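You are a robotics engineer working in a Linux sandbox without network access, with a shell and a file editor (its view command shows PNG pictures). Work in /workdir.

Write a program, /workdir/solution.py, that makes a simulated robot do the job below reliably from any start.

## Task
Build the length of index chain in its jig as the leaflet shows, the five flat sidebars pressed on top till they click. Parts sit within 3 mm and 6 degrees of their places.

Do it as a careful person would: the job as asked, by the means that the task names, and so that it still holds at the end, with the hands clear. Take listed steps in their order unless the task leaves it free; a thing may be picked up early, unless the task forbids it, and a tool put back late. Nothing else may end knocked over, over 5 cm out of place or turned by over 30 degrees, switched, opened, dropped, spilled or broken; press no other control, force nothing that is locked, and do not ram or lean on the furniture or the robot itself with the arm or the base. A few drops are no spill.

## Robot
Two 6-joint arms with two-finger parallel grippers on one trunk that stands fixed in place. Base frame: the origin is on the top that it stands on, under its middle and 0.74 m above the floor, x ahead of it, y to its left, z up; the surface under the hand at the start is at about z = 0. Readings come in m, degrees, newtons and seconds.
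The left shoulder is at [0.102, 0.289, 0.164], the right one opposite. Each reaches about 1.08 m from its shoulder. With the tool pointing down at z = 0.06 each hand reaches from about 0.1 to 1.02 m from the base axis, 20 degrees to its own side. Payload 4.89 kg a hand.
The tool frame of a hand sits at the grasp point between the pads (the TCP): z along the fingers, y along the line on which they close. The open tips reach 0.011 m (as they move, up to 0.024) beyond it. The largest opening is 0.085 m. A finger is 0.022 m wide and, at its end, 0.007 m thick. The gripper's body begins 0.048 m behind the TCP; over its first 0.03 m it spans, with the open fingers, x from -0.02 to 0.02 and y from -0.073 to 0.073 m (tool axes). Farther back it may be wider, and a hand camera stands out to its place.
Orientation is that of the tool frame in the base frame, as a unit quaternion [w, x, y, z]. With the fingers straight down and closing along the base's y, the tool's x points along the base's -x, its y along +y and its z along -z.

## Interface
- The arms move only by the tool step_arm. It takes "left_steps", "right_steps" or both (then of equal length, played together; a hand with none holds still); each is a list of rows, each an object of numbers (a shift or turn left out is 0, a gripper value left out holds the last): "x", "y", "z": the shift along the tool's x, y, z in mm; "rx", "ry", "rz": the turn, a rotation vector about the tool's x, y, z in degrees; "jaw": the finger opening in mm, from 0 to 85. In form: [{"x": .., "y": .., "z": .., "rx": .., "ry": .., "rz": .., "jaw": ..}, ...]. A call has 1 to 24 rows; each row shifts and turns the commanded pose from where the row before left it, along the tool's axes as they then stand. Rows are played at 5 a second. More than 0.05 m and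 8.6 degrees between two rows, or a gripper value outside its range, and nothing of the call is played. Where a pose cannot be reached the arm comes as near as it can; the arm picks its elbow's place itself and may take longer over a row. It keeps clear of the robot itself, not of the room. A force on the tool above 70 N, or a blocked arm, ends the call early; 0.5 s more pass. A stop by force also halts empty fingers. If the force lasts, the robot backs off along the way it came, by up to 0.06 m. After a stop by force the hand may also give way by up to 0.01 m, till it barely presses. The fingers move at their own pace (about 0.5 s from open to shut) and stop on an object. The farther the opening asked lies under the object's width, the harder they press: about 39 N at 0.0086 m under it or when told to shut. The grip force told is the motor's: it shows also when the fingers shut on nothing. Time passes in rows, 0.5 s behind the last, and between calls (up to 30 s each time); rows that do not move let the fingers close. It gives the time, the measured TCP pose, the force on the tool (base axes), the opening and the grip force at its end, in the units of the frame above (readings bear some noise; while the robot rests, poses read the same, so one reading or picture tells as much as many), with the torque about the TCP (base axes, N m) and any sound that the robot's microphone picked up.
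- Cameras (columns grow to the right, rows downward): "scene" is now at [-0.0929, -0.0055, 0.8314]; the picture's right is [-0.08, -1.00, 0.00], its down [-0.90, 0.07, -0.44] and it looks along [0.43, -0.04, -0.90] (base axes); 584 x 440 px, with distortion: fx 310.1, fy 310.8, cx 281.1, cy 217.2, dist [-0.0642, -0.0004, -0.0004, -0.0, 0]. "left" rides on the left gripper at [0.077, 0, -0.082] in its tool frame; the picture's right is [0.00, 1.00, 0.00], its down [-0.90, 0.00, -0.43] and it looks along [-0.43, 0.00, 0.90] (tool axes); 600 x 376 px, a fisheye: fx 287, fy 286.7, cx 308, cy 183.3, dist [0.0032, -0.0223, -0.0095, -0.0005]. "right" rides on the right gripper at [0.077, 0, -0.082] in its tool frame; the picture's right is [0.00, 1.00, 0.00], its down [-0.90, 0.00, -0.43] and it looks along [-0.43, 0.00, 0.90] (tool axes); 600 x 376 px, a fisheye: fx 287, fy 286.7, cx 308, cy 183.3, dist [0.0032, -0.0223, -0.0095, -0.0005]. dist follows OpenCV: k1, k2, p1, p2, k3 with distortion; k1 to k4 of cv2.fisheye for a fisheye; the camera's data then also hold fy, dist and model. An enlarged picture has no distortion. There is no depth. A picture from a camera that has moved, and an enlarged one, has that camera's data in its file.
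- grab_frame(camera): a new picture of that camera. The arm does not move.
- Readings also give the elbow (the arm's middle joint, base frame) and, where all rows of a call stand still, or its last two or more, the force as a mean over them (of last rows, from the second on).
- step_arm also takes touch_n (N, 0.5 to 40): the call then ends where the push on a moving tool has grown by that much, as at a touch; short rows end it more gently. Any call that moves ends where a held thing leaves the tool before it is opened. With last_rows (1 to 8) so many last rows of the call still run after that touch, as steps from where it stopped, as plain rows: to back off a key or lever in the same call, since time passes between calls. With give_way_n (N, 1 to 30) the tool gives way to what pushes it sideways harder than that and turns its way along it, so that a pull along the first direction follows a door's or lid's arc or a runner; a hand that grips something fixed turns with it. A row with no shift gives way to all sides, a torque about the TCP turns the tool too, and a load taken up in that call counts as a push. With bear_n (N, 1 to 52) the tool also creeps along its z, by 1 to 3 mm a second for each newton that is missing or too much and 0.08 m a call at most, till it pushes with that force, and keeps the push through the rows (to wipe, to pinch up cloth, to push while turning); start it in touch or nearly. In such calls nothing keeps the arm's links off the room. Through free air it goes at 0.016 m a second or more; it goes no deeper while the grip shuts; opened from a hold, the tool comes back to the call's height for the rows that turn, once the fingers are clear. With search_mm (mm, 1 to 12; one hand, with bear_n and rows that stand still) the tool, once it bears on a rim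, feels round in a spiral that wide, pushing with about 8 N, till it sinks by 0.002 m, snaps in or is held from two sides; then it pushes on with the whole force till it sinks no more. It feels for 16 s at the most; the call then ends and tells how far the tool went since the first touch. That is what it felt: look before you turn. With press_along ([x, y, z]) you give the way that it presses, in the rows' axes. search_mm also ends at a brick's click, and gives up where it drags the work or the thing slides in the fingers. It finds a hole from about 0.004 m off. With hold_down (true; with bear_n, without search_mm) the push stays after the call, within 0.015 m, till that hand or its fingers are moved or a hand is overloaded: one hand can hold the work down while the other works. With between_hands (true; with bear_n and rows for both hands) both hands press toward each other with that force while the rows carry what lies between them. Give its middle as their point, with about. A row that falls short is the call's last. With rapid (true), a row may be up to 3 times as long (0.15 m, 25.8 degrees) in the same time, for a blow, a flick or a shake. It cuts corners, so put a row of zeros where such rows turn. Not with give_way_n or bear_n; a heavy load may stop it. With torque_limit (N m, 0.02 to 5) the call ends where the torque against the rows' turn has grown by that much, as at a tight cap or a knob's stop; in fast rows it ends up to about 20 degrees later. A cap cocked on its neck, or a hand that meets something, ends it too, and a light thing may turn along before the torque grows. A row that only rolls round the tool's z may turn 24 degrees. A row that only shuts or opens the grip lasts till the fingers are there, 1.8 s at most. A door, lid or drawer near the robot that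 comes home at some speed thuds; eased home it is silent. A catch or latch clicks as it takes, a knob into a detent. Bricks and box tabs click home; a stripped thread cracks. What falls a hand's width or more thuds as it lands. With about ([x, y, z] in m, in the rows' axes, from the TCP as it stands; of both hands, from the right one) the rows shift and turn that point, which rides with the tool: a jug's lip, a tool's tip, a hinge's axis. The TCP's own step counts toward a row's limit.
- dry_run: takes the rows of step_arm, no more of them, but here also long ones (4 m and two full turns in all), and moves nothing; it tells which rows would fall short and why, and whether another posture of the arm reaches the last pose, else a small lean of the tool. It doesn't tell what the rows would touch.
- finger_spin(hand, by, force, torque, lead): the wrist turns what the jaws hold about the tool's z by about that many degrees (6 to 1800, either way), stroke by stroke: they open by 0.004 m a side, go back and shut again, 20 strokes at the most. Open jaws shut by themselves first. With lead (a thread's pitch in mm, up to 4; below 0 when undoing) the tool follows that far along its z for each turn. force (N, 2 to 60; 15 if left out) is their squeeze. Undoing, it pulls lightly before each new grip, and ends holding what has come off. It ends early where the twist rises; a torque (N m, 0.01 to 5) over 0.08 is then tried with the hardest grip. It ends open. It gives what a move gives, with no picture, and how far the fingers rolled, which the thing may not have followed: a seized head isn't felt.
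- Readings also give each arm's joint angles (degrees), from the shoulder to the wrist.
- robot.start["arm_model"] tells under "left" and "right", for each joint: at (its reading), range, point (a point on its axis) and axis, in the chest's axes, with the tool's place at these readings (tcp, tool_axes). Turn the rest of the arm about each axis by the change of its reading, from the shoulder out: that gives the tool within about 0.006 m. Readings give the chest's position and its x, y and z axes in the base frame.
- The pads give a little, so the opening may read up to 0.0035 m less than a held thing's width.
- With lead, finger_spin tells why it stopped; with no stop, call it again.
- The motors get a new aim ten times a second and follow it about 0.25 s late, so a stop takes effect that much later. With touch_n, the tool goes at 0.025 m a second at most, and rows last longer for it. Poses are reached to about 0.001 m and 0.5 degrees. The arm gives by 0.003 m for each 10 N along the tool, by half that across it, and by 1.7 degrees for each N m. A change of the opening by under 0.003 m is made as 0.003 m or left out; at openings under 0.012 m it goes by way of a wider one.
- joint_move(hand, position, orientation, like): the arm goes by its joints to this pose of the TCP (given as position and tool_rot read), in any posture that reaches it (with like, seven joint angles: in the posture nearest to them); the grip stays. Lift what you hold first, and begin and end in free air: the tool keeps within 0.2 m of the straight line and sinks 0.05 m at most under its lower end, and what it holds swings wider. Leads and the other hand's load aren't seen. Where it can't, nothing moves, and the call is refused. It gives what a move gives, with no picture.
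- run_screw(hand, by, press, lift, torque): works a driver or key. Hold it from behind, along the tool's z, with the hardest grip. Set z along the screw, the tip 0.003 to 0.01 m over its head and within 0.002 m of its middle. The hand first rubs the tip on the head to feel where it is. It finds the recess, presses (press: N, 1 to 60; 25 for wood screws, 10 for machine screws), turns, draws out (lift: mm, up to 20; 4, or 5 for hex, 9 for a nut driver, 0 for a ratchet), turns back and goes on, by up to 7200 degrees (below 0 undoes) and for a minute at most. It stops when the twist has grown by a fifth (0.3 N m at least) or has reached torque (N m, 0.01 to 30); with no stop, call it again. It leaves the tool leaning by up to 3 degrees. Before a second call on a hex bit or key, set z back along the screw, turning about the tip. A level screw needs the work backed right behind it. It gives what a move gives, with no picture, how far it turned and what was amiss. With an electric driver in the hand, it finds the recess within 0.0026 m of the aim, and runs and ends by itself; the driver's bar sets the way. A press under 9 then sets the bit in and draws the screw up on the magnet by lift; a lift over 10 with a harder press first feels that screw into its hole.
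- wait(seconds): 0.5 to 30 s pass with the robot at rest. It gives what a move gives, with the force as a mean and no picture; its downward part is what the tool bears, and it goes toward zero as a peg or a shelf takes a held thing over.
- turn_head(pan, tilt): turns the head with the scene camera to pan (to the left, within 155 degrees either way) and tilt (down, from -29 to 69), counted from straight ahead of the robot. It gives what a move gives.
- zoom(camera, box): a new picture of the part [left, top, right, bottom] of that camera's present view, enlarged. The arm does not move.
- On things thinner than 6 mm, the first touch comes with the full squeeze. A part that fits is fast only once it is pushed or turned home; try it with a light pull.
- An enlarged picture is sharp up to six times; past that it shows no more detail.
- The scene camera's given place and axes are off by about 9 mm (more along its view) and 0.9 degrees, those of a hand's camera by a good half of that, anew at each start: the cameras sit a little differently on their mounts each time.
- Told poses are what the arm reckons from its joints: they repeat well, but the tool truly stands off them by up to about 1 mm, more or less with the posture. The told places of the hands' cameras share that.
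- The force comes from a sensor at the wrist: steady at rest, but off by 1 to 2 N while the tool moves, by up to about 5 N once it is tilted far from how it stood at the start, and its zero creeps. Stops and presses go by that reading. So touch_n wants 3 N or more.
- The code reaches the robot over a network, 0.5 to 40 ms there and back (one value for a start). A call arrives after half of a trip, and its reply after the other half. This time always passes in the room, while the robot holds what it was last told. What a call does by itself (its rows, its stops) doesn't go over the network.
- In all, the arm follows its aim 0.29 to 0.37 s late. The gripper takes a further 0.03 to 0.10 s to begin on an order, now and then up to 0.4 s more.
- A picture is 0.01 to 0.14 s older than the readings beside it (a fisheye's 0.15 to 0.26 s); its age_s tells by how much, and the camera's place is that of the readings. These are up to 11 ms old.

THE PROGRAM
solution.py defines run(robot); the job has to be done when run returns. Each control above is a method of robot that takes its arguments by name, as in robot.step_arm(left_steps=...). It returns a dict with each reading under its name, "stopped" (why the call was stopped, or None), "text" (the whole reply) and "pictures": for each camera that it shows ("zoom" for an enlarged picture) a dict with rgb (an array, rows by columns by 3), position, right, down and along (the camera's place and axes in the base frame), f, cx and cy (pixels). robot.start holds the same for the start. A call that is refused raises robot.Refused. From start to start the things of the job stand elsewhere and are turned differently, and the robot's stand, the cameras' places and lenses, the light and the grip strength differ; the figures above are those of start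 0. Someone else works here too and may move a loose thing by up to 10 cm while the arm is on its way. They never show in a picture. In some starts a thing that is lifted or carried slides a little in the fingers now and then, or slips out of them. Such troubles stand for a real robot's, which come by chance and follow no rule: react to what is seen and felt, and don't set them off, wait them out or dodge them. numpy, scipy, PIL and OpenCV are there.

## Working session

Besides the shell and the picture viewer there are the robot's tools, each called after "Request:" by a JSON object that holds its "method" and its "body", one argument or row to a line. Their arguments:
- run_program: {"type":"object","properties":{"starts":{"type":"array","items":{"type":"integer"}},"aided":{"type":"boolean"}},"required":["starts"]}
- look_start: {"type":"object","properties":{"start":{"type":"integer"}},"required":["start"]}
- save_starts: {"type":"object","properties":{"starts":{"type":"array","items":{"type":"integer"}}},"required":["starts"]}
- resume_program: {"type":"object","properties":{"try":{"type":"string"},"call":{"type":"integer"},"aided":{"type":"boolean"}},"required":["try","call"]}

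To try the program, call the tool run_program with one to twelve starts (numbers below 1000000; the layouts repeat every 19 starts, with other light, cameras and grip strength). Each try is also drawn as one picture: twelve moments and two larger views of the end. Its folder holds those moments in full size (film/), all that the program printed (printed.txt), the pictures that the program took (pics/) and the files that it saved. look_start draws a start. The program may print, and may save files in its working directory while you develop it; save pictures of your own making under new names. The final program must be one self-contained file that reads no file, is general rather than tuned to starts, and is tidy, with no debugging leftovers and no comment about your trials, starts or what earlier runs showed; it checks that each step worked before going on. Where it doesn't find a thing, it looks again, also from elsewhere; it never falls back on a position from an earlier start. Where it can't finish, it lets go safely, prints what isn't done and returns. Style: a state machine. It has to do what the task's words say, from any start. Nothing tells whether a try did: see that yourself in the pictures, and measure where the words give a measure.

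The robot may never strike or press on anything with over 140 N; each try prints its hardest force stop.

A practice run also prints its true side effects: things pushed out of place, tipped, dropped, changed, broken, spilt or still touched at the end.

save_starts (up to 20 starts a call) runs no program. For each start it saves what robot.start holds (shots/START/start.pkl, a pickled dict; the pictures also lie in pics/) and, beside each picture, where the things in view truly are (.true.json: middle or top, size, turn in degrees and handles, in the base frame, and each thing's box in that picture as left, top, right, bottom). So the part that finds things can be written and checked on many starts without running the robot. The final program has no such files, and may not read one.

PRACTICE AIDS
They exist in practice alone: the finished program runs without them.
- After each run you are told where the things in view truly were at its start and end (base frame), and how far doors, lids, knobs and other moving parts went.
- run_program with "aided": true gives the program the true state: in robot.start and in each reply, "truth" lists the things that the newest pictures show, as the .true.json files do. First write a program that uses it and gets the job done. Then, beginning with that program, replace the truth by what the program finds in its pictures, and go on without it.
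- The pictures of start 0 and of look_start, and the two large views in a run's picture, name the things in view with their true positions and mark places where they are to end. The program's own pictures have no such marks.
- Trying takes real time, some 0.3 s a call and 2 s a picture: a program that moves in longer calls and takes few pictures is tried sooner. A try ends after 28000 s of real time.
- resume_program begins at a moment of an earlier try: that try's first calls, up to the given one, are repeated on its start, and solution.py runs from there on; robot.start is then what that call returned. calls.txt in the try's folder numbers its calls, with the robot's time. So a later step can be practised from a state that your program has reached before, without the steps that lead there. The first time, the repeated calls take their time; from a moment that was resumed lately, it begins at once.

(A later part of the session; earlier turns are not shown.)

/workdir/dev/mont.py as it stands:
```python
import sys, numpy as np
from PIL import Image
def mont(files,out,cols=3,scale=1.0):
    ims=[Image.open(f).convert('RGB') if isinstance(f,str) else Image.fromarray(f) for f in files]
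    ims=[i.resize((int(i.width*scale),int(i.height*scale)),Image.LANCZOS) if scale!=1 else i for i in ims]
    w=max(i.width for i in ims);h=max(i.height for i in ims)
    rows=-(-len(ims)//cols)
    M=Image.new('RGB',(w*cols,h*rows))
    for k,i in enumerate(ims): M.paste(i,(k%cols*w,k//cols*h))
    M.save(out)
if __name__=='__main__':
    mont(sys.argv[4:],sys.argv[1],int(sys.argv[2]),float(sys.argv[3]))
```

```bash
cd /workdir; ls -la . src dev data runs | head -150; cat src/a_head.py
```

```text
.:
total 68
drwxr-xr-x 11 agent agent  4096 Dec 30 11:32 .
drwxr-xr-x 22 root  root   4096 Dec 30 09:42 ..
drwxr-xr-x  2 agent agent  4096 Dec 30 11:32 data
drwxr-xr-x  2 agent agent  4096 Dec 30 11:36 dev
drwxr-xr-x  3 agent agent  4096 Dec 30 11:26 old
drwxr-xr-x  2 agent agent  4096 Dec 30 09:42 pics
drwxr-xr-x 34 agent agent  4096 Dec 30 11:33 runs
drwxr-xr-x 21 agent agent  4096 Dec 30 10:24 shots
-rw-r--r--  1 agent agent 23036 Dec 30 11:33 solution.py
drwxr-xr-x  2 agent agent  4096 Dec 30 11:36 src
drwxr-xr-x  3 agent agent  4096 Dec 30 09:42 start0
drwxr-xr-x  2 agent agent  4096 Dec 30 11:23 tmp

data:
total 176576
drwxr-xr-x  2 agent agent    4096 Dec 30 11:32 .
drwxr-xr-x 11 agent agent    4096 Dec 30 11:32 ..
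-rw-r--r--  1 agent agent 9528172 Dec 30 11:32 0.pkl
-rw-r--r--  1 agent agent 9504422 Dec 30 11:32 1.pkl
-rw-r--r--  1 agent agent 9510842 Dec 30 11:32 10.pkl
-rw-r--r--  1 agent agent 9505422 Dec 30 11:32 11.pkl
-rw-r--r--  1 agent agent 9518119 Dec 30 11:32 12.pkl
-rw-r--r--  1 agent agent 9501031 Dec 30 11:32 13.pkl
-rw-r--r--  1 agent agent 9502627 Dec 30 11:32 14.pkl
-rw-r--r--  1 agent agent 9534861 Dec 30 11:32 15.pkl
-rw-r--r--  1 agent agent 9522700 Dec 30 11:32 16.pkl
-rw-r--r--  1 agent agent 9513215 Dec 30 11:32 17.pkl
-rw-r--r--  1 agent agent 9522023 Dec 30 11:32 18.pkl
-rw-r--r--  1 agent agent 9505819 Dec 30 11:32 2.pkl
-rw-r--r--  1 agent agent 9508158 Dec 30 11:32 3.pkl
-rw-r--r--  1 agent agent 9515986 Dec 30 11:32 4.pkl
-rw-r--r--  1 agent agent 9512486 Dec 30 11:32 5.pkl
-rw-r--r--  1 agent agent 9525596 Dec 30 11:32 6.pkl
-rw-r--r--  1 agent agent 9510941 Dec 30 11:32 7.pkl
-rw-r--r--  1 agent agent 9522626 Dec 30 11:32 8.pkl
-rw-r--r--  1 agent agent 9508316 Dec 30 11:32 9.pkl

dev:
total 76
drwxr-xr-x  2 agent agent 4096 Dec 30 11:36 .
drwxr-xr-x 11 agent agent 4096 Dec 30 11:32 ..
-rw-r--r--  1 agent agent 1648 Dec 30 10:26 base0.py
-rw-r--r--  1 agent agent 2430 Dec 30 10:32 base1.py
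-rw-r--r--  1 agent agent 2023 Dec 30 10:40 base2.py
-rw-r--r--  1 agent agent 2951 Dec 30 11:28 data1.py
-rw-r--r--  1 agent agent 6512 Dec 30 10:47 exp1.py
-rw-r--r--  1 agent agent 6630 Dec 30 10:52 exp2.py
-rw-r--r--  1 agent agent 9298 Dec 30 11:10 exp3.py
-rw-r--r--  1 agent agent 1867 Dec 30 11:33 exp4.py
-rw-r--r--  1 agent agent  676 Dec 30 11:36 lib.py
-rw-r--r--  1 agent agent  593 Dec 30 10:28 mont.py
-rw-r--r--  1 agent agent  622 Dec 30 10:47 rec.py
-rw-r--r--  1 agent agent 4441 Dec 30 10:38 vis0.py

runs:
total 136
drwxr-xr-x 34 agent agent 4096 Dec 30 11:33 .
drwxr-xr-x 11 agent agent 4096 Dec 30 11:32 ..
drwxr-xr-x  3 agent agent 4096 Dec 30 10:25 002_start2
drwxr-xr-x  4 agent agent 4096 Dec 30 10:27 003_start0
drwxr-xr-x  4 agent agent 4096 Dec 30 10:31 004_start0
drwxr-xr-x  4 agent agent 4096 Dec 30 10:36 005_start0
drwxr-xr-x  4 agent agent 4096 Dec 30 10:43 006_start0
drwxr-xr-x  4 agent agent 4096 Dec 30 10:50 007_start0
drwxr-xr-x  4 agent agent 4096 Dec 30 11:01 008_start0
drwxr-xr-x  4 agent agent 4096 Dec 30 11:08 009_start0
drwxr-xr-x  4 agent agent 4096 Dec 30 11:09 010_start0
drwxr-xr-x  4 agent agent 4096 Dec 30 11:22 011_start0
drwxr-xr-x  4 agent agent 4096 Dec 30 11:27 012_start0
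drwxr-xr-x  4 agent agent 4096 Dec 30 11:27 012_start18
drwxr-xr-x  4 agent agent 4096 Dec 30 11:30 013_start0
drwxr-xr-x  4 agent agent 4096 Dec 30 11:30 013_start1
drwxr-xr-x  4 agent agent 4096 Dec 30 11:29 013_start2
drwxr-xr-x  4 agent agent 4096 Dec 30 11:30 013_start3
drwxr-xr-x  4 agent agent 4096 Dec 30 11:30 013_start4
drwxr-xr-x  4 agent agent 4096 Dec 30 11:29 013_start5
drwxr-xr-x  4 agent agent 4096 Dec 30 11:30 013_start6
drwxr-xr-x  4 agent agent 4096 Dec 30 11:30 013_start7
drwxr-xr-x  4 agent agent 4096 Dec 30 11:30 013_start8
drwxr-xr-x  4 agent agent 4096 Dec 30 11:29 013_start9
drwxr-xr-x  4 agent agent 4096 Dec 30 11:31 014_start10
drwxr-xr-x  4 agent agent 4096 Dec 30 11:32 014_start11
drwxr-xr-x  4 agent agent 4096 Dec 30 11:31 014_start12
drwxr-xr-x  4 agent agent 4096 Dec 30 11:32 014_start13
drwxr-xr-x  4 agent agent 4096 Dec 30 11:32 014_start14
drwxr-xr-x  4 agent agent 4096 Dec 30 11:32 014_start15
drwxr-xr-x  4 agent agent 4096 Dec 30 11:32 014_start16
drwxr-xr-x  4 agent agent 4096 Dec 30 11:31 014_start17
drwxr-xr-x  4 agent agent 4096 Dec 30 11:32 014_start18
drwxr-xr-x  4 agent agent 4096 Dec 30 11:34 015_start0

src:
total 44
drwxr-xr-x  2 agent agent 4096 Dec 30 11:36 .
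drwxr-xr-x 11 agent agent 4096 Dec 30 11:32 ..
-rw-r--r--  1 agent agent 5636 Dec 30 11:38 a_head.py
-rw-r--r--  1 agent agent 6983 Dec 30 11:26 b_view.py
-rw-r--r--  1 agent agent 8785 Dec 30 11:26 c_arm.py
-rw-r--r--  1 agent agent 5816 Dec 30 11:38 d_find.py
"""Build the index chain in its jig.

Lengths are in mm, angles in degrees, forces in N. A pose is [x, y, z, yaw, pitch, roll] in
the base frame. A part's pose is that of the middle of its underside, with x along its length.
"""
import itertools
from dataclasses import dataclass, field

import cv2
import numpy as np
from scipy import fft
from scipy.ndimage import binary_erosion, gaussian_filter1d, maximum_filter
from scipy.optimize import least_squares
from scipy.spatial.transform import Rotation

PITCH = 63.5
HALF = PITCH / 2
PLATE = 4.8             # thickness of all plates
RIM = 15.0              # half the width of all plates
BUSH = 28.7             # height of a bushed sidebar
PIN = 43.4              # height of a pin link
NEST = 12.0             # height of the jig's face
POST = 41.8             # height of the jig's two end posts
RAIL = 14.0             # height of the rails on which the flat sidebars wait


# ---------------------------------------------------------------- geometry

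def wrap(angle, period=360.0):
    return (angle + period / 2) % period - period / 2


def heading(vector):
    return np.degrees(np.arctan2(vector[1], vector[0]))


def unit(angle):
    return np.array([np.cos(np.radians(angle)), np.sin(np.radians(angle))])


def turned(yaw, pitch=0.0, roll=0.0):
    return Rotation.from_euler("ZYX", [yaw, pitch, roll], degrees=True).as_matrix()


def tool_axes(pose):
    """Fingers down, closing across the yaw; the camera is on the side that the yaw points from."""
    return turned(*pose[3:]) * [-1, 1, -1]


def placed(pose, points):
    return np.asarray(points, float) @ turned(*pose[3:]).T + pose[:3]


def local(pose, points):
    return (np.asarray(points, float) - pose[:3]) @ turned(*pose[3:])


def at(point, z, yaw=0.0, pitch=0.0, roll=0.0):
    return np.array([point[0], point[1], z, yaw, pitch, roll], float)


def raised(pose, z):
    return at(pose, z, *pose[3:])


def pose_of(place, axes):
    return np.append(place, Rotation.from_matrix(axes).as_euler("ZYX", degrees=True))


def compose(pose, offset):
    return pose_of(placed(pose, offset[:3]), turned(*pose[3:]) @ turned(*offset[3:]))


def inverse(pose):
    return pose_of(local(pose, np.zeros(3)), turned(*pose[3:]).T)


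def gap(first, second):
    """The distance in plan."""
    return np.linalg.norm(np.asarray(first)[..., :2] - np.asarray(second)[..., :2], axis=-1)


# ---------------------------------------------------------------- shapes
# An outline is an array with one row for each sample: place (3), direction (3), and the sign of
# the change in brightness to the right of that direction (0 where either may be met).

def arc(x, y, z, radius, count, span=(0, 360), sign=0):
    angles = np.radians(span[0] + (span[1] - span[0]) * (np.arange(count) + 0.5) / count)
    c, s, one = np.cos(angles), np.sin(angles), np.ones(count)
    return np.stack([x + radius * c, y + radius * s, z * one, -s, c, 0 * one, sign * one], 1)


def edge(start, end, count, sign=0):
    start, end = np.array(start, float), np.array(end, float)
    points = start + (np.arange(count)[:, None] + 0.5) / count * (end - start)
    way = np.append((end - start) / np.linalg.norm(end - start), sign)
    return np.hstack([points, np.tile(way, (count, 1))])


def stadium(x, z, radius, half=HALF, sign=0):
    return np.vstack([arc(x + half, 0, z, radius, 18, (-90, 90), sign),
                      edge((x + half, radius, z), (x - half, radius, z), 16, sign),
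                      arc(x - half, 0, z, radius, 18, (90, 270), sign),
                      edge((x - half, -radius, z), (x + half, -radius, z), 16, sign)])


def rectangle(x, y, z, half_x, half_y, spacing):
    corners = [(x + i * half_x, y + j * half_y, z) for i, j in ((-1, -1), (1, -1), (1, 1), (-1, 1))]
    counts = [max(2, int(2 * half / spacing)) for half in (half_x, half_y)]
    return np.vstack([edge(corners[i], corners[(i + 1) % 4], counts[i % 2]) for i in range(4)])


def pair(z, radius, sign=0):
    return np.vstack([arc(x, 0, z, radius, 28, sign=sign) for x in (-HALF, HALF)])


def moved(pose, outline):
    axes = turned(*pose[3:]).T
    return np.hstack([outline[:, :3] @ axes + pose[:3], outline[:, 3:6] @ axes, outline[:, 6:]])


@dataclass(frozen=True, eq=False)
class Kind:
    name: str
    outline: np.ndarray
    width: float
    height: float
    half: float = HALF      # from the middle to each pin or hole


PIN_LINK = Kind("pin link", np.vstack([stadium(0, PLATE, 14.8), pair(PIN, 3.55)]), 30, PIN)
BUSHED = Kind("bushed sidebar",
              np.vstack([stadium(0, PLATE, RIM), pair(BUSH, 5.0, 1), pair(BUSH, 6.1)]), 30, BUSH)
ROLLER = Kind("roller", np.vstack([arc(0, 0, 18.4, 19.85, 72), arc(0, 0, 18.4, 9.05, 40, sign=1)]),
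              39.7, 18.4, 0.0)
INNER = Kind("inner sidebar", np.vstack([stadium(0, PLATE, RIM), pair(PLATE, 7.2)]), 30, PLATE)
OUTER = Kind("outer sidebar", np.vstack([stadium(0, PLATE, RIM), pair(PLATE, 5.0)]), 30, PLATE)

# The jig's x runs from the lugged link, which is already in it, toward the empty nest.
JOINTS = np.array([[(i - 2.5) * PITCH, 0.0] for i in range(6)])
JIG_MARKS = np.vstack(
    [stadium(PITCH + 0.2, NEST + 0.5, 14.35, 31.6, -1), stadium(PITCH + 0.2, NEST + 0.5, 12.55, 31.6, 1)]
    + [rectangle(x, y, NEST + 4.7, 8.1, 2.52, 3.2) for x in JOINTS[1:5, 0] for y in (-19.6, 19.6)]
    + [arc(x, 0, POST, 3.55, 24) for x in JOINTS[[0, 5], 0]])
JIG_RIM = rectangle(0, -7.15, NEST - 0.8, 185, 42, 12)
LEAFLET = np.vstack([edge((0, -210, 0), (0, 210, 0), 30), edge((96, -210, 265), (96, 210, 265), 14)]
                    + [edge((0, y, 0), (96, y, 265), 14) for y in (-210, 210)])
```

```bash
cd /workdir; cat src/b_view.py
```

```text
# ---------------------------------------------------------------- pictures

class View:
    """A picture, with the camera's place corrected by its mount (a shift and a turn, camera axes)."""

    def __init__(self, picture, mount, anchor=None):
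        self.image = picture["rgb"].astype(np.float32)
        self.size = np.array(self.image.shape[1::-1])
        self.told = Rotation.from_matrix(
            np.column_stack([picture[k] for k in ("right", "down", "along")])).as_matrix()
        self.anchor = np.array(picture["position"]) * 1000 if anchor is None else anchor
        self.focal = np.array([picture["f"], picture.get("fy", picture["f"])])
        self.centre = np.array([picture["cx"], picture["cy"]])
        self.lens, self.dist = picture.get("model"), picture.get("dist")
        self.remount(mount)

    def remount(self, mount):
        self.place = self.anchor + self.told @ mount[:3]
        self.axes = self.told @ Rotation.from_rotvec(mount[3:], degrees=True).as_matrix()

    def project(self, points):
        ray = (points - self.place) @ self.axes
        flat = ray[..., :2] / np.maximum(ray[..., 2:], 1e-3)
        radius = np.maximum(np.linalg.norm(flat, axis=-1, keepdims=True), 1e-9)
        if self.lens == "fisheye":
            angle = np.arctan(radius)
            bent = angle * np.polyval([*self.dist[::-1], 1], angle ** 2)
            flat = flat * np.where(angle < 1.1, bent / radius, 1.0)
        elif self.lens is not None:
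            flat = flat * np.polyval([*self.dist[1::-1], 1], np.minimum(radius ** 2, 3.0))
        return flat * self.focal + self.centre

    def shows(self, pixels, margin=0):
        return ((pixels > margin) & (pixels < self.size - 1 - margin)).all(-1)

    def sample(self, pixels, blend=cv2.INTER_LINEAR):
        return cv2.remap(self.image, np.clip(pixels, -9, 9999).astype(np.float32), None, blend)

    def normals(self, outline):
        pixels = self.project(outline[:, :3])
        along = self.project(outline[:, :3] + 0.1 * outline[:, 3:6]) - pixels
        along /= np.linalg.norm(along, axis=1, keepdims=True) + 1e-12
        return pixels, along, along[:, ::-1] * [-1, 1]

    def edges(self, outline, reach):
        """The edge nearest to each sample, within reach pixels: pixel, normal and weight."""
        pixels, along, normal = self.normals(outline)
        steps = np.arange(-reach - 3, reach + 3.01, 0.5)
        across = pixels[:, None] + steps[:, None] * normal[:, None]
        profile = np.mean([self.sample(across + k * along[:, None], cv2.INTER_CUBIC)
                           for k in (-1, 0, 1)], 0)
        slope = 2 * gaussian_filter1d(profile, 2.0, axis=1, order=1)
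        sign = outline[:, 6:]
        strength = np.where(sign == 0, np.sqrt((slope ** 2).mean(2)), np.maximum(slope.mean(2) * sign, 0))
        peak = np.zeros(strength.shape, bool)
        peak[:, 6:-6] = (strength[:, 6:-6] >= strength[:, 5:-7]) & (strength[:, 6:-6] > strength[:, 7:-5])
        merit = peak * np.sqrt(strength) * np.exp(-0.5 * (steps / (0.8 * reach)) ** 2)
        rows, best = np.arange(len(outline)), np.clip(merit.argmax(1), 1, len(steps) - 2)
        before, top, after = (strength[rows, best + k] for k in (-1, 0, 1))
        offset = steps[best] + np.clip(0.25 * (before - after) / np.minimum(before - 2 * top + after, -1e-6), -1, 1)
        found = (merit[rows, best] > 0) & (top > 1.0) & self.shows(pixels, reach + 4)
        return pixels + offset[:, None] * normal, normal, found * np.minimum(top / 6, 1)

    def misses(self, outline, edges):
        pixels, normal, weight = edges
        return ((self.project(outline[:, :3]) - pixels) * normal).sum(1) * weight

    def support(self, outline):
        """The share of the outline in view that lies on a clear edge."""
        pixels, normal, weight = self.edges(outline, 3.0)
        expected = self.project(outline[:, :3])
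        on_edge = (weight > 0.3) & (np.abs(((expected - pixels) * normal).sum(1)) < 1.2)
        return on_edge.sum() / max(self.shows(expected, 7).sum(), 0.5 * len(outline))

    def best_of(self, outline, poses, blur):
        """The pose at which the outline lies on the most edges that run its way."""
        smooth = cv2.GaussianBlur(self.image, (0, 0), blur)
        gx, gy = (cv2.Sobel(smooth, -1, *order) * blur / 8 for order in ((1, 0), (0, 1)))
        slopes = [gx * unit(a)[0] + gy * unit(a)[1] for a in np.arange(0, 180, 22.5)]
        maps = np.stack([np.sqrt((s ** 2).mean(2)) for s in slopes])
        maps = maps / (maps + 5.0)
        poses = np.asarray(poses, float)
        scores = np.zeros(len(poses))
        turns, group = np.unique(poses[:, 3:], axis=0, return_inverse=True)
        for index, turn in enumerate(turns):
            members = np.flatnonzero(group.ravel() == index)
            middle = poses[members, :3].mean(0)
            shape = moved(np.concatenate([middle, turn]), outline)
            ways = np.round(heading(self.normals(shape)[2].T) / 22.5).astype(int) % 8
            pixels = self.project(shape[:, :3] + (poses[members, :3] - middle)[:, None])
            column, row = np.moveaxis(np.clip(np.round(pixels), 0, self.size - 1).astype(int), -1, 0)
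            scores[members] = (maps[ways, row, column] * self.shows(pixels)).sum(1)
        return poses[scores.argmax()]


def adjust(start, spread, sightings, reaches=(6, 4, 2.5, 2.5)):
    """Fit numbers, known to within their spread, so that outlines fall on the pictures' edges.

    sightings(numbers) gives a list of (view, outline in the base frame).
    """
    start, spread = np.array(start, float), np.array(spread, float)
    scaled = np.zeros(len(start))
    for reach in reaches:
        edges = [view.edges(outline, reach) for view, outline in sightings(start + scaled * spread)]

        def errors(trial):
            misses = np.concatenate([view.misses(outline, found) for (view, outline), found
                                     in zip(sightings(start + trial * spread), edges)]) / (reach / 6)
            return np.append(np.sign(misses) * np.sqrt(np.log1p(misses ** 2)), 2 * trial)

        scaled = least_squares(errors, scaled, max_nfev=12).x
    return start + scaled * spread


def grid(pose, spans, steps):
    """All poses around one, in the given steps out to the given spans."""
    ranges = [np.arange(-int(span / step), int(span / step) + 1) * step for span, step in zip(spans, steps)]
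    return pose + np.stack(np.meshgrid(*ranges, indexing="ij"), -1).reshape(-1, len(pose))


def fit_resting(view, kind, guess, span, turn, rise=0.7, lean=0.01):
    """The pose of a part that lies within span and turn of the guess, and its support."""
    turn = turn if kind.half else 0
    poses = grid(guess, (span, span, rise, turn, 0, 0), (1, 1, 2, 2, 1, 1))
    rough = view.best_of(kind.outline[::2], poses, 2.5)
    pose = adjust(rough, (3, 3, rise, 3, lean, lean), lambda p: [(view, moved(p, kind.outline))])
    return pose, view.support(moved(pose, kind.outline))
```

```bash
cd /workdir; cat src/c_arm.py
```

```text
# ---------------------------------------------------------------- arms

class Setback(Exception):
    """A step did not work out; the state machine decides how to go on."""


def tip_reach(opening):
    """How far the finger tips stand beyond the tool's grasp point."""
    return 24.2 - 13.2 * ((opening - 12) / 73) ** 2


def rows_through(poses):
    """The step_arm rows that lead from the first pose through the others."""
    rows = []
    for here, there in zip(poses, poses[1:]):
        axes = tool_axes(here)
        shift = axes.T @ (there[:3] - here[:3])
        turn = Rotation.from_matrix(axes.T @ tool_axes(there)).as_rotvec(degrees=True)
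        rows.append(dict(zip(("x", "y", "z", "rx", "ry", "rz"), map(float, (*shift, *turn)))))
    return rows


class Link:
    """The robot, with its latest readings and the sounds heard so far."""

    def __init__(self, robot):
        self.robot = robot
        self.readings = dict(robot.start)
        self.sounds = []

    def call(self, control, **arguments):
        try:
            reply = getattr(self.robot, control)(**arguments)
        except self.robot.Refused as refusal:
            raise Setback(f"{control} was refused: {refusal}") from refusal
        self.readings.update(reply)
        if reply.get("heard"):
            self.sounds.append(str(reply["heard"]))
        return reply

    def enlarge(self, camera, wide, points):
        """An enlarged picture of the points, given the camera's present whole view."""
        pixels = wide.project(np.asarray(points))
        low = np.clip(pixels.min(0), 0, wide.size - 61)
        high = np.clip(pixels.max(0), low + 60, wide.size - 1)
        return self.call("zoom", camera=camera, box=[int(v) for v in (*low, *high)])["pictures"]["zoom"]


class Arm:
    UPPER, FORE, OFFSET, WRIST, HAND = 425.0, 392.0, 134.0, 100.0, 242.0
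    TWIST_LIMIT = 168.0

    def __init__(self, link, name):
        self.link, self.name = link, name
        self.side = 1 if name == "right" else -1
        start = link.robot.start
        self.base = (np.array(start["arm_model"][name]["point"][0]) + start["chest position"]) * 1000
        self.aim = self.pose()
        self.wide = View(start["pictures"][name], np.zeros(6))
        self.mount = np.append(self.wide.told.T @ (self.wide.place - self.aim[:3]), np.zeros(3))
        self.camera_turn = tool_axes(self.aim).T @ self.wide.told
        self.jig = None

    def reading(self, what):
        return self.link.readings[f"{self.name}_{what}"]

    def pose(self):
        axes = Rotation.from_quat(np.roll(self.reading("tool_rot"), -1)).as_matrix() * [-1, 1, -1]
        return pose_of(np.array(self.reading("position")) * 1000, axes)

    def opening(self):
        return self.reading("opening") * 1000

    def frame(self, pose):
        """The wrist's middle, the arm's bearing and the normal of its plane."""
        wrist = pose[:3] - self.HAND * tool_axes(pose)[:, 2]
        out = wrist[:2] - self.base[:2]
        bearing = heading(out) - self.side * np.degrees(np.arcsin(min(self.OFFSET / np.linalg.norm(out), 1)))
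        return wrist, bearing, np.append(unit(bearing + 90 * self.side), 0)

    def twist(self, pose):
        """The angle of the last joint."""
        return wrap(self.side * (self.frame(pose)[1] - pose[3]))

    def around(self, radius, bearing, z, twist=0.0):
        """A pose at a bearing from the arm's base, counted toward the other arm."""
        pose = at(self.base[:2] + radius * unit(self.side * bearing), z)
        pose[3] = self.frame(pose)[1] - self.side * twist
        return pose

    def path(self, start, goal, curved=False):
        """Poses one row apart, straight or curving round the base, within the last joint's range."""
        ends = np.array([start, goal])
        ends[:, 3] = self.twist(start), self.twist(goal)
        if curved:
            ends[:, :2] = [(gap(pose, self.base), wrap(heading(pose - np.pad(self.base, (0, 3))) + 30 * self.side))
                           for pose in (start, goal)]

        def between(share):
            pose = ends[0] + share * (ends[1] - ends[0])
            if curved:
                pose[:2] = self.base[:2] + pose[0] * unit(pose[1] - 30 * self.side)
            twist = pose[3]
            pose[3] = self.frame(at(pose, 0))[1] - self.side * twist
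            for _ in range(3 if np.abs(pose[4:]).max() > 0.5 else 0):
                pose[3] = self.frame(pose)[1] - self.side * twist
            return pose

        shares = np.linspace(0, 1, 25)
        change = np.diff([start, *map(between, shares[1:-1]), goal], axis=0)
        effort = np.maximum(np.linalg.norm(change[:, :3], axis=1) / 42,
                            np.linalg.norm(wrap(change[:, 3:]), axis=1) / 7.2)
        done = np.append(0, np.cumsum(effort + 1e-9))
        shares = np.interp(np.linspace(0, done[-1], int(done[-1]) + 2), done, shares)
        return [between(share) for share in shares[1:-1]] + [np.array(goal)]

    def can_follow(self, poses):
        """Whether the robot itself lets the arm go through these poses from where it stands."""
        stride = -(-len(poses) // 24)
        rows = rows_through([self.aim] + poses[::-1][::stride][::-1])
        return "short" not in self.link.call("dry_run", **{f"{self.name}_steps": rows})["text"]

    def play(self, poses, jaw=None, settle=0, **options):
        """Go through the poses. Gives the reason for a stop, if there was one."""
        poses = [self.aim] + list(poses)
        poses += [poses[-1]] * settle
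        for first in range(0, len(poses) - 1, 24):
            stretch = poses[first:first + 25]
            rows = rows_through(stretch)
            if jaw is not None:
                rows[0]["jaw"] = float(jaw)
            stopped = self.link.call("step_arm", **{f"{self.name}_steps": rows}, **options)["stopped"]
            self.aim, pose = np.array(stretch[-1]), self.pose()
            if stopped:
                self.aim = min(stretch, key=lambda row: np.abs(np.append(pose[:3] - row[:3], wrap(pose[3:] - row[3:]))).sum())
                self.aim = raised(self.aim, pose[2])
                if self.astray(0.5):
                    self.aim = pose
                return stopped
            if not options.get("bear_n") and self.astray(1 + np.linalg.norm(pose[:3] - poses[0][:3]) / 200):
                self.aim = pose
                raise Setback(f"the {self.name} arm fell short")
        return None

    def astray(self, slack):
        error = self.pose() - self.aim
        return np.linalg.norm(error[:3]) > 4 * slack or np.abs(wrap(error[3:])).max() > 2 * slack

    def follow(self, poses, jaw=None):
        """Go through free air and come to rest."""
        stopped = self.play(poses, jaw, settle=2)
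        if stopped:
            raise Setback(stopped)
        error = self.pose() - self.aim
        self.aim = self.pose() - np.append(np.clip(0.7 * error[:3], -0.7, 0.7), 0.85 * wrap(error[3:]))

    def go(self, goal, jaw=None):
        self.follow(self.path(self.aim, goal), jaw)

    def rise(self, z, jaw=None):
        if z > self.aim[2]:
            self.go(raised(self.aim, z), jaw)

    def home_in(self, goal, tolerance=0.35):
        """Bring the measured place to the goal; the joints move in small jumps."""
        self.go(goal)
        for _ in range(4):
            error = self.pose()[:2] - goal[:2]
            if np.linalg.norm(error) < tolerance:
                break
            self.play([self.aim - at(0.7 * error, 0)], settle=1)

    def lower(self, z, force, slow_from=None, jaw=None):
        """Go straight down to z, slowly below slow_from. True if a touch ended it."""
        top = self.aim[2]
        knee = min(top, z + 6 if slow_from is None else slow_from)
        heights = np.concatenate([np.linspace(a, b, int((a - b) / step) + 2)[1:]
                                  for a, b, step in ((top, knee, 5.0), (knee, z, 1.6)) if a > b] or [[z]])
        return bool(self.play([raised(self.aim, height) for height in heights], jaw, touch_n=force))

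    def set_jaw(self, opening):
        self.play([self.aim], opening)

    def look(self, points=None):
        """A picture from the hand's camera, enlarged to the points if any are given."""
        pose = self.pose()
        if points is None:
            picture = self.link.call("grab_frame", camera=self.name)["pictures"][self.name]
        else:
            self.wide.told, self.wide.anchor = tool_axes(pose) @ self.camera_turn, pose[:3]
            self.wide.remount(self.mount)
            picture = self.link.enlarge(self.name, self.wide, points)
        return View(picture, self.mount, pose[:3])


def box(pose, half_x, half_y, height):
    return placed(pose, list(itertools.product((-half_x, 0, half_x), (-half_y, 0, half_y), (0, height))))
```

```bash
cd /workdir; cat src/d_find.py; cat dev/lib.py; cat dev/rec.py; cat dev/data1.py
```

```text
# ---------------------------------------------------------------- finding things
# A tint is log(red / green) and log(blue / green), less those of the table top.

GREEN, ORANGE, GOLD = (-0.16, -0.31), (0.73, -0.76), (0.33, -0.86)
RED, YELLOW = (1.65, 0.15), (0.4, -1.95)


class Plan:
    """A view redrawn as seen from straight above, for a square at height z."""

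    def __init__(self, view, middle, half, z, step):
        self.view, self.step = view, step
        ticks = np.arange(-half, half, step)
        x, y = np.meshgrid(middle[0] + ticks, middle[1] + ticks)
        self.points = np.dstack([x, y, np.full_like(x, z)])
        pixels = view.project(self.points)
        self.seen = view.shows(pixels, 1)
        self.logs = np.log(cv2.GaussianBlur(view.sample(pixels), (0, 0), 0.7) + 6)
        lit = self.logs[self.seen & (self.logs.mean(2) > 3.7)]
        blueness = lit[:, 2] - lit[:, 0]
        self.table = np.median(lit[blueness >= np.median(blueness)], 0) if len(lit) else np.zeros(3)

    def tinted(self, tint, tolerance):
        logs = self.logs - self.table
        return self.seen & (np.linalg.norm(logs[..., ::2] - logs[..., 1:2] - tint, axis=2) < tolerance)

    def patches(self, mask, bridge):
        """The points of each connected patch, largest first, with gaps of up to bridge closed."""
        kernel = np.ones((int(bridge / self.step) | 1,) * 2, np.uint8)
        mask = cv2.morphologyEx(mask.astype(np.uint8), cv2.MORPH_OPEN, np.ones((2, 2), np.uint8))
        count, labels, stats, _ = cv2.connectedComponentsWithStats(cv2.morphologyEx(mask, cv2.MORPH_CLOSE, kernel))
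        order = sorted(range(1, count), key=lambda label: -stats[label, cv2.CC_STAT_AREA])
        return [self.points[labels == label] for label in order[:30]]

    def matches(self, outline, yaws, least):
        """The poses at which a flat outline runs along clear edges, best first."""
        gx, gy = (cv2.Sobel(self.logs, -1, *order) / 8 for order in ((1, 0), (0, 1)))
        doubled = ((gx + 1j * gy) ** 2).mean(2)
        doubled *= binary_erosion(self.seen, iterations=3) / (np.abs(doubled) + 0.02 ** 2)
        spectrum = fft.fft2(doubled.astype(np.complex64))
        scores = []
        for yaw in yaws:
            shape = moved(at((0, 0), 0, yaw), outline)
            pattern = np.zeros(doubled.shape, np.complex64)
            column, row = np.round(shape[:, :2] / self.step).astype(int).T
            np.add.at(pattern, (row, column), -(shape[:, 3] + 1j * shape[:, 4]) ** 2 / len(shape))
            scores.append(fft.ifft2(spectrum * fft.fft2(pattern).conj()).real)
        best, way = np.max(scores, 0), np.argmax(scores, 0)
        peaks = np.argwhere((best > least) & (best == maximum_filter(best, int(24 / self.step))))
        return [(best[row, column], at(self.points[row, column], self.points[0, 0, 2], yaws[way[row, column]]))
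                for row, column in sorted(peaks, key=lambda peak: -best[tuple(peak)])]


def bounds(points):
    """The pose and the half sizes of the smallest rectangle round the points, long side first."""
    middle, size, angle = cv2.minAreaRect(points[:, :2].astype(np.float32))
    return at(middle, 0, angle + 90 * (size[1] > size[0])), np.array(sorted(size, reverse=True)) / 2


def find_jig(view):
    """The rough pose of the green jig, told end from end by the gilt link in it, or None."""
    plan = Plan(view, (350, 0), 560, NEST, 2.5)
    for patch in plan.patches(plan.tinted(GREEN, 0.14), 15):
        pose, halves = bounds(patch)
        if 170 < halves[0] < 225 and 34 < halves[1] < 60:
            gold = local(pose, plan.points[plan.tinted(GOLD, 0.3)])
            gold = gold[(np.abs(gold[:, :2]) < halves - 8).all(1)]
            if len(gold) > 100:
                pose[3] = wrap(pose[3] + 180 * (np.median(gold[:, 0]) > 0))
                return compose(pose, at((0, 7), 0))
    return None


def find_leaflet(view):
    """The pose of the middle of the leaflet's foot, with x pointing behind it."""
    poses = grid(at((560, 0), 0), (160, 330, 0, 32, 0, 0), (6, 8, 1, 2, 1, 1))
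    rough = view.best_of(LEAFLET, poses, 2.0)
    return adjust(rough, (6, 6, 0.1, 2, 0.1, 0.1), lambda pose: [(view, moved(pose, LEAFLET))], (3, 2.5))


def find_bins(view):
    plan = Plan(view, (500, 0), 800, 0, 4)
    patches = plan.patches(plan.tinted(RED, 0.7) | plan.tinted(YELLOW, 0.6), 12)
    return [bounds(patch) for patch in patches if len(patch) * plan.step ** 2 > 8000]


def calibrate(views, roughs, mount, jig, leeway):
    """Fit a camera's mount, and the jig's pose within the leeway, to pictures of the empty jig."""
    marks = np.vstack([JIG_MARKS, JIG_RIM])
    targets = []
    for view, rough in zip(views, roughs):
        seen = view.best_of(marks[::2], grid(rough, (15, 15, 16, 2, 0, 0), (1.5, 1.5, 4, 1, 1, 1)), 2.0)
        seen = adjust(seen, (3, 3, 5, 1, 0.5, 0.5), lambda pose: [(view, moved(pose, JIG_MARKS))], (4, 2.5))
        targets.append(view.project(moved(seen, JIG_MARKS)[:, :3]))

    def sightings(numbers):
        for view in views:
            view.remount(numbers[:6])
        return [(view, moved(at(numbers[6:], 0, numbers[8]), JIG_MARKS)) for view in views]

    def errors(scaled):
        misses = [(view.project(outline[:, :3]) - target)[view.shows(target)].ravel()
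                  for (view, outline), target in zip(sightings(start + scaled * spread), targets)]
        return np.concatenate(misses + [2 * scaled])

    start = np.append(mount, jig[[0, 1, 3]])
    spread = np.array([6, 6, 6, 0.6, 0.6, 0.6, leeway, leeway, leeway / 7])
    numbers = adjust(start + spread * least_squares(errors, np.zeros(9)).x, spread, sightings, (3, 2.5))
    support = min(view.support(outline) for view, outline in sightings(numbers))
    return numbers[:6], at(numbers[6:], 0, numbers[8]), support
import pickle,sys,time,glob,json
sys.path.insert(0,'/workdir/dev')
from mont import mont
for _f in sorted(glob.glob('/workdir/src/[a-d]*.py')): exec(compile(open(_f).read(),_f,'exec'))
np.set_printoptions(precision=2,suppress=True,linewidth=200)
def load(s): return pickle.load(open(f'/workdir/data/{s}.pkl','rb'))
KINDS_ALL=(PIN_LINK,BUSHED,ROLLER,INNER,OUTER)
def truth(d):
    out=[]
    for t in d['truth'].values():
        k=[k for k in KINDS_ALL if t['name'].endswith(k.name)]
        if k and not any(np.hypot(*(np.array(t['centre'][:2])*1000-p[:2]))<5 for _,p in out): out.append((k[0],at(np.array(t['centre'])*1000,t['foot_top_z'][0]*1000,t['yaw'])))
    return out


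import pickle as _pickle
class _Rec:
    def __init__(s,robot): s._r=robot; s.start=robot.start; s.Refused=robot.Refused; s.log=[('start',{},s._thin(robot.start))]
    def _thin(s,rep):
        rep=dict(rep)
        if 'pictures' in rep: rep['pictures']={c:{k:v for k,v in p.items() if k!='rgb'} for c,p in rep['pictures'].items()}
        return rep
    def __getattr__(s,name):
        def f(**k):
            rep=getattr(s._r,name)(**k); s.log.append((name,k,s._thin(rep))); return rep
        return f
_run=run
def run(robot):
    r=_Rec(robot)
    try: _run(r)
    finally: _pickle.dump(r.log,open('rec.pkl','wb'))

import pickle
def run(robot):
    link=Link(robot); R,L=Arm(link,'right'),Arm(link,'left'); out={'truth':{}, 'pics':[]}
    def note():
        for t in link.readings.get('truth',[]): out['truth'][(t['name'],tuple(t['centre']))]=t
    note()
    for a in (R,L): a.rise(335)
    for a in (R,L):
        for b in ((20,-40,-100) if a is R else (20,-30,-90)):
            p=a.path(a.aim,a.around(420,b,335,-90 if b<0 else 0),True)
            if not a.can_follow(p): print('no way',a.name,b); continue
            a.follow(p)
            pic=link.call('grab_frame',camera=a.name)['pictures'][a.name]; note()
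            out['pics'].append((a.name,pic,a.pose(),a.mount))
        p=a.path(a.aim,a.around(440,-150,335),True); assert a.can_follow(p); a.follow(p)
    rep=link.call('turn_head',pan=0,tilt=66)
    pic=link.call('grab_frame',camera='scene')['pictures']['scene']; note()
    out['pics'].append(('scene',pic,None,None))
    wide=View(pic,np.zeros(6))
    for x in (100,480):
        for y in (480,40,-400):
            out['pics'].append(('tile',link.enlarge('scene',wide,box(at([x,y],0),250,280,0)),(x,y),None)); note()
    pickle.dump(out,open('data.pkl','wb'))
    out['reach']=[]
    for t in out['truth'].values():
        kind=[k for k in(PIN_LINK,BUSHED,ROLLER,INNER,OUTER) if t['name'].endswith(k.name)]
        if not kind: continue
        kind=kind[0]; rack=kind in(INNER,OUTER)
        part=at(np.array(t['centre'])*1000,0,t['yaw'])
        r={a:gap(part,a.base) for a in(R,L)}
        if any(275<r[a]<880 for a in r) and gap(part,[-25,0])>230 and part[0]>100 and min(r.values())>200: continue
        res=[]
        for a in(R,L):
            if r[a]>1050: continue
            leans=[(0,0)]+[(s*p,0) for p in(8,15,22) for s in(1,-1)]
            if rack: leans+=[(0,s*p) for p in(5,10,15) for s in(1,-1)]
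            yaws=[part[3],part[3]+180] if kind.half else np.arange(0,360,45)
            found=0
            for lean in leans:
                for y in yaws:
                    g=compose(at(part,(14 if rack else 0)-1,y,*lean),at([0,0],23))
                    w=gap(a.frame(g)[0],a.base)
                    if w<140 or w>935 or abs(a.twist(g))>168: continue
                    b=np.clip(a.side*heading(g[:2]-a.base[:2]),-100,45)
                    via=a.around(430,b,335,a.twist(g))
                    p=a.path(a.aim,via,True)[::3]+[via]; p+=a.path(via,raised(g,100))[:-1:2]+[raised(g,100),g]
                    stride=-(-len(p)//24)
                    p=p[-23:]
                    txt=link.call('dry_run',**{a.name+'_steps':rows_through([a.aim]+p)})['text']
                    ok='short' not in txt
                    out['reach'].append((t['name'],part,a.name,g,len(p),txt))
                    if ok: res.append((a.name[0],round(float(y)),lean)); found+=1
                if found: break
        print(kind.name,part[[0,1,3]].round(),[round(v) for v in r.values()],res)
    pickle.dump(out,open('data.pkl','wb'))
```

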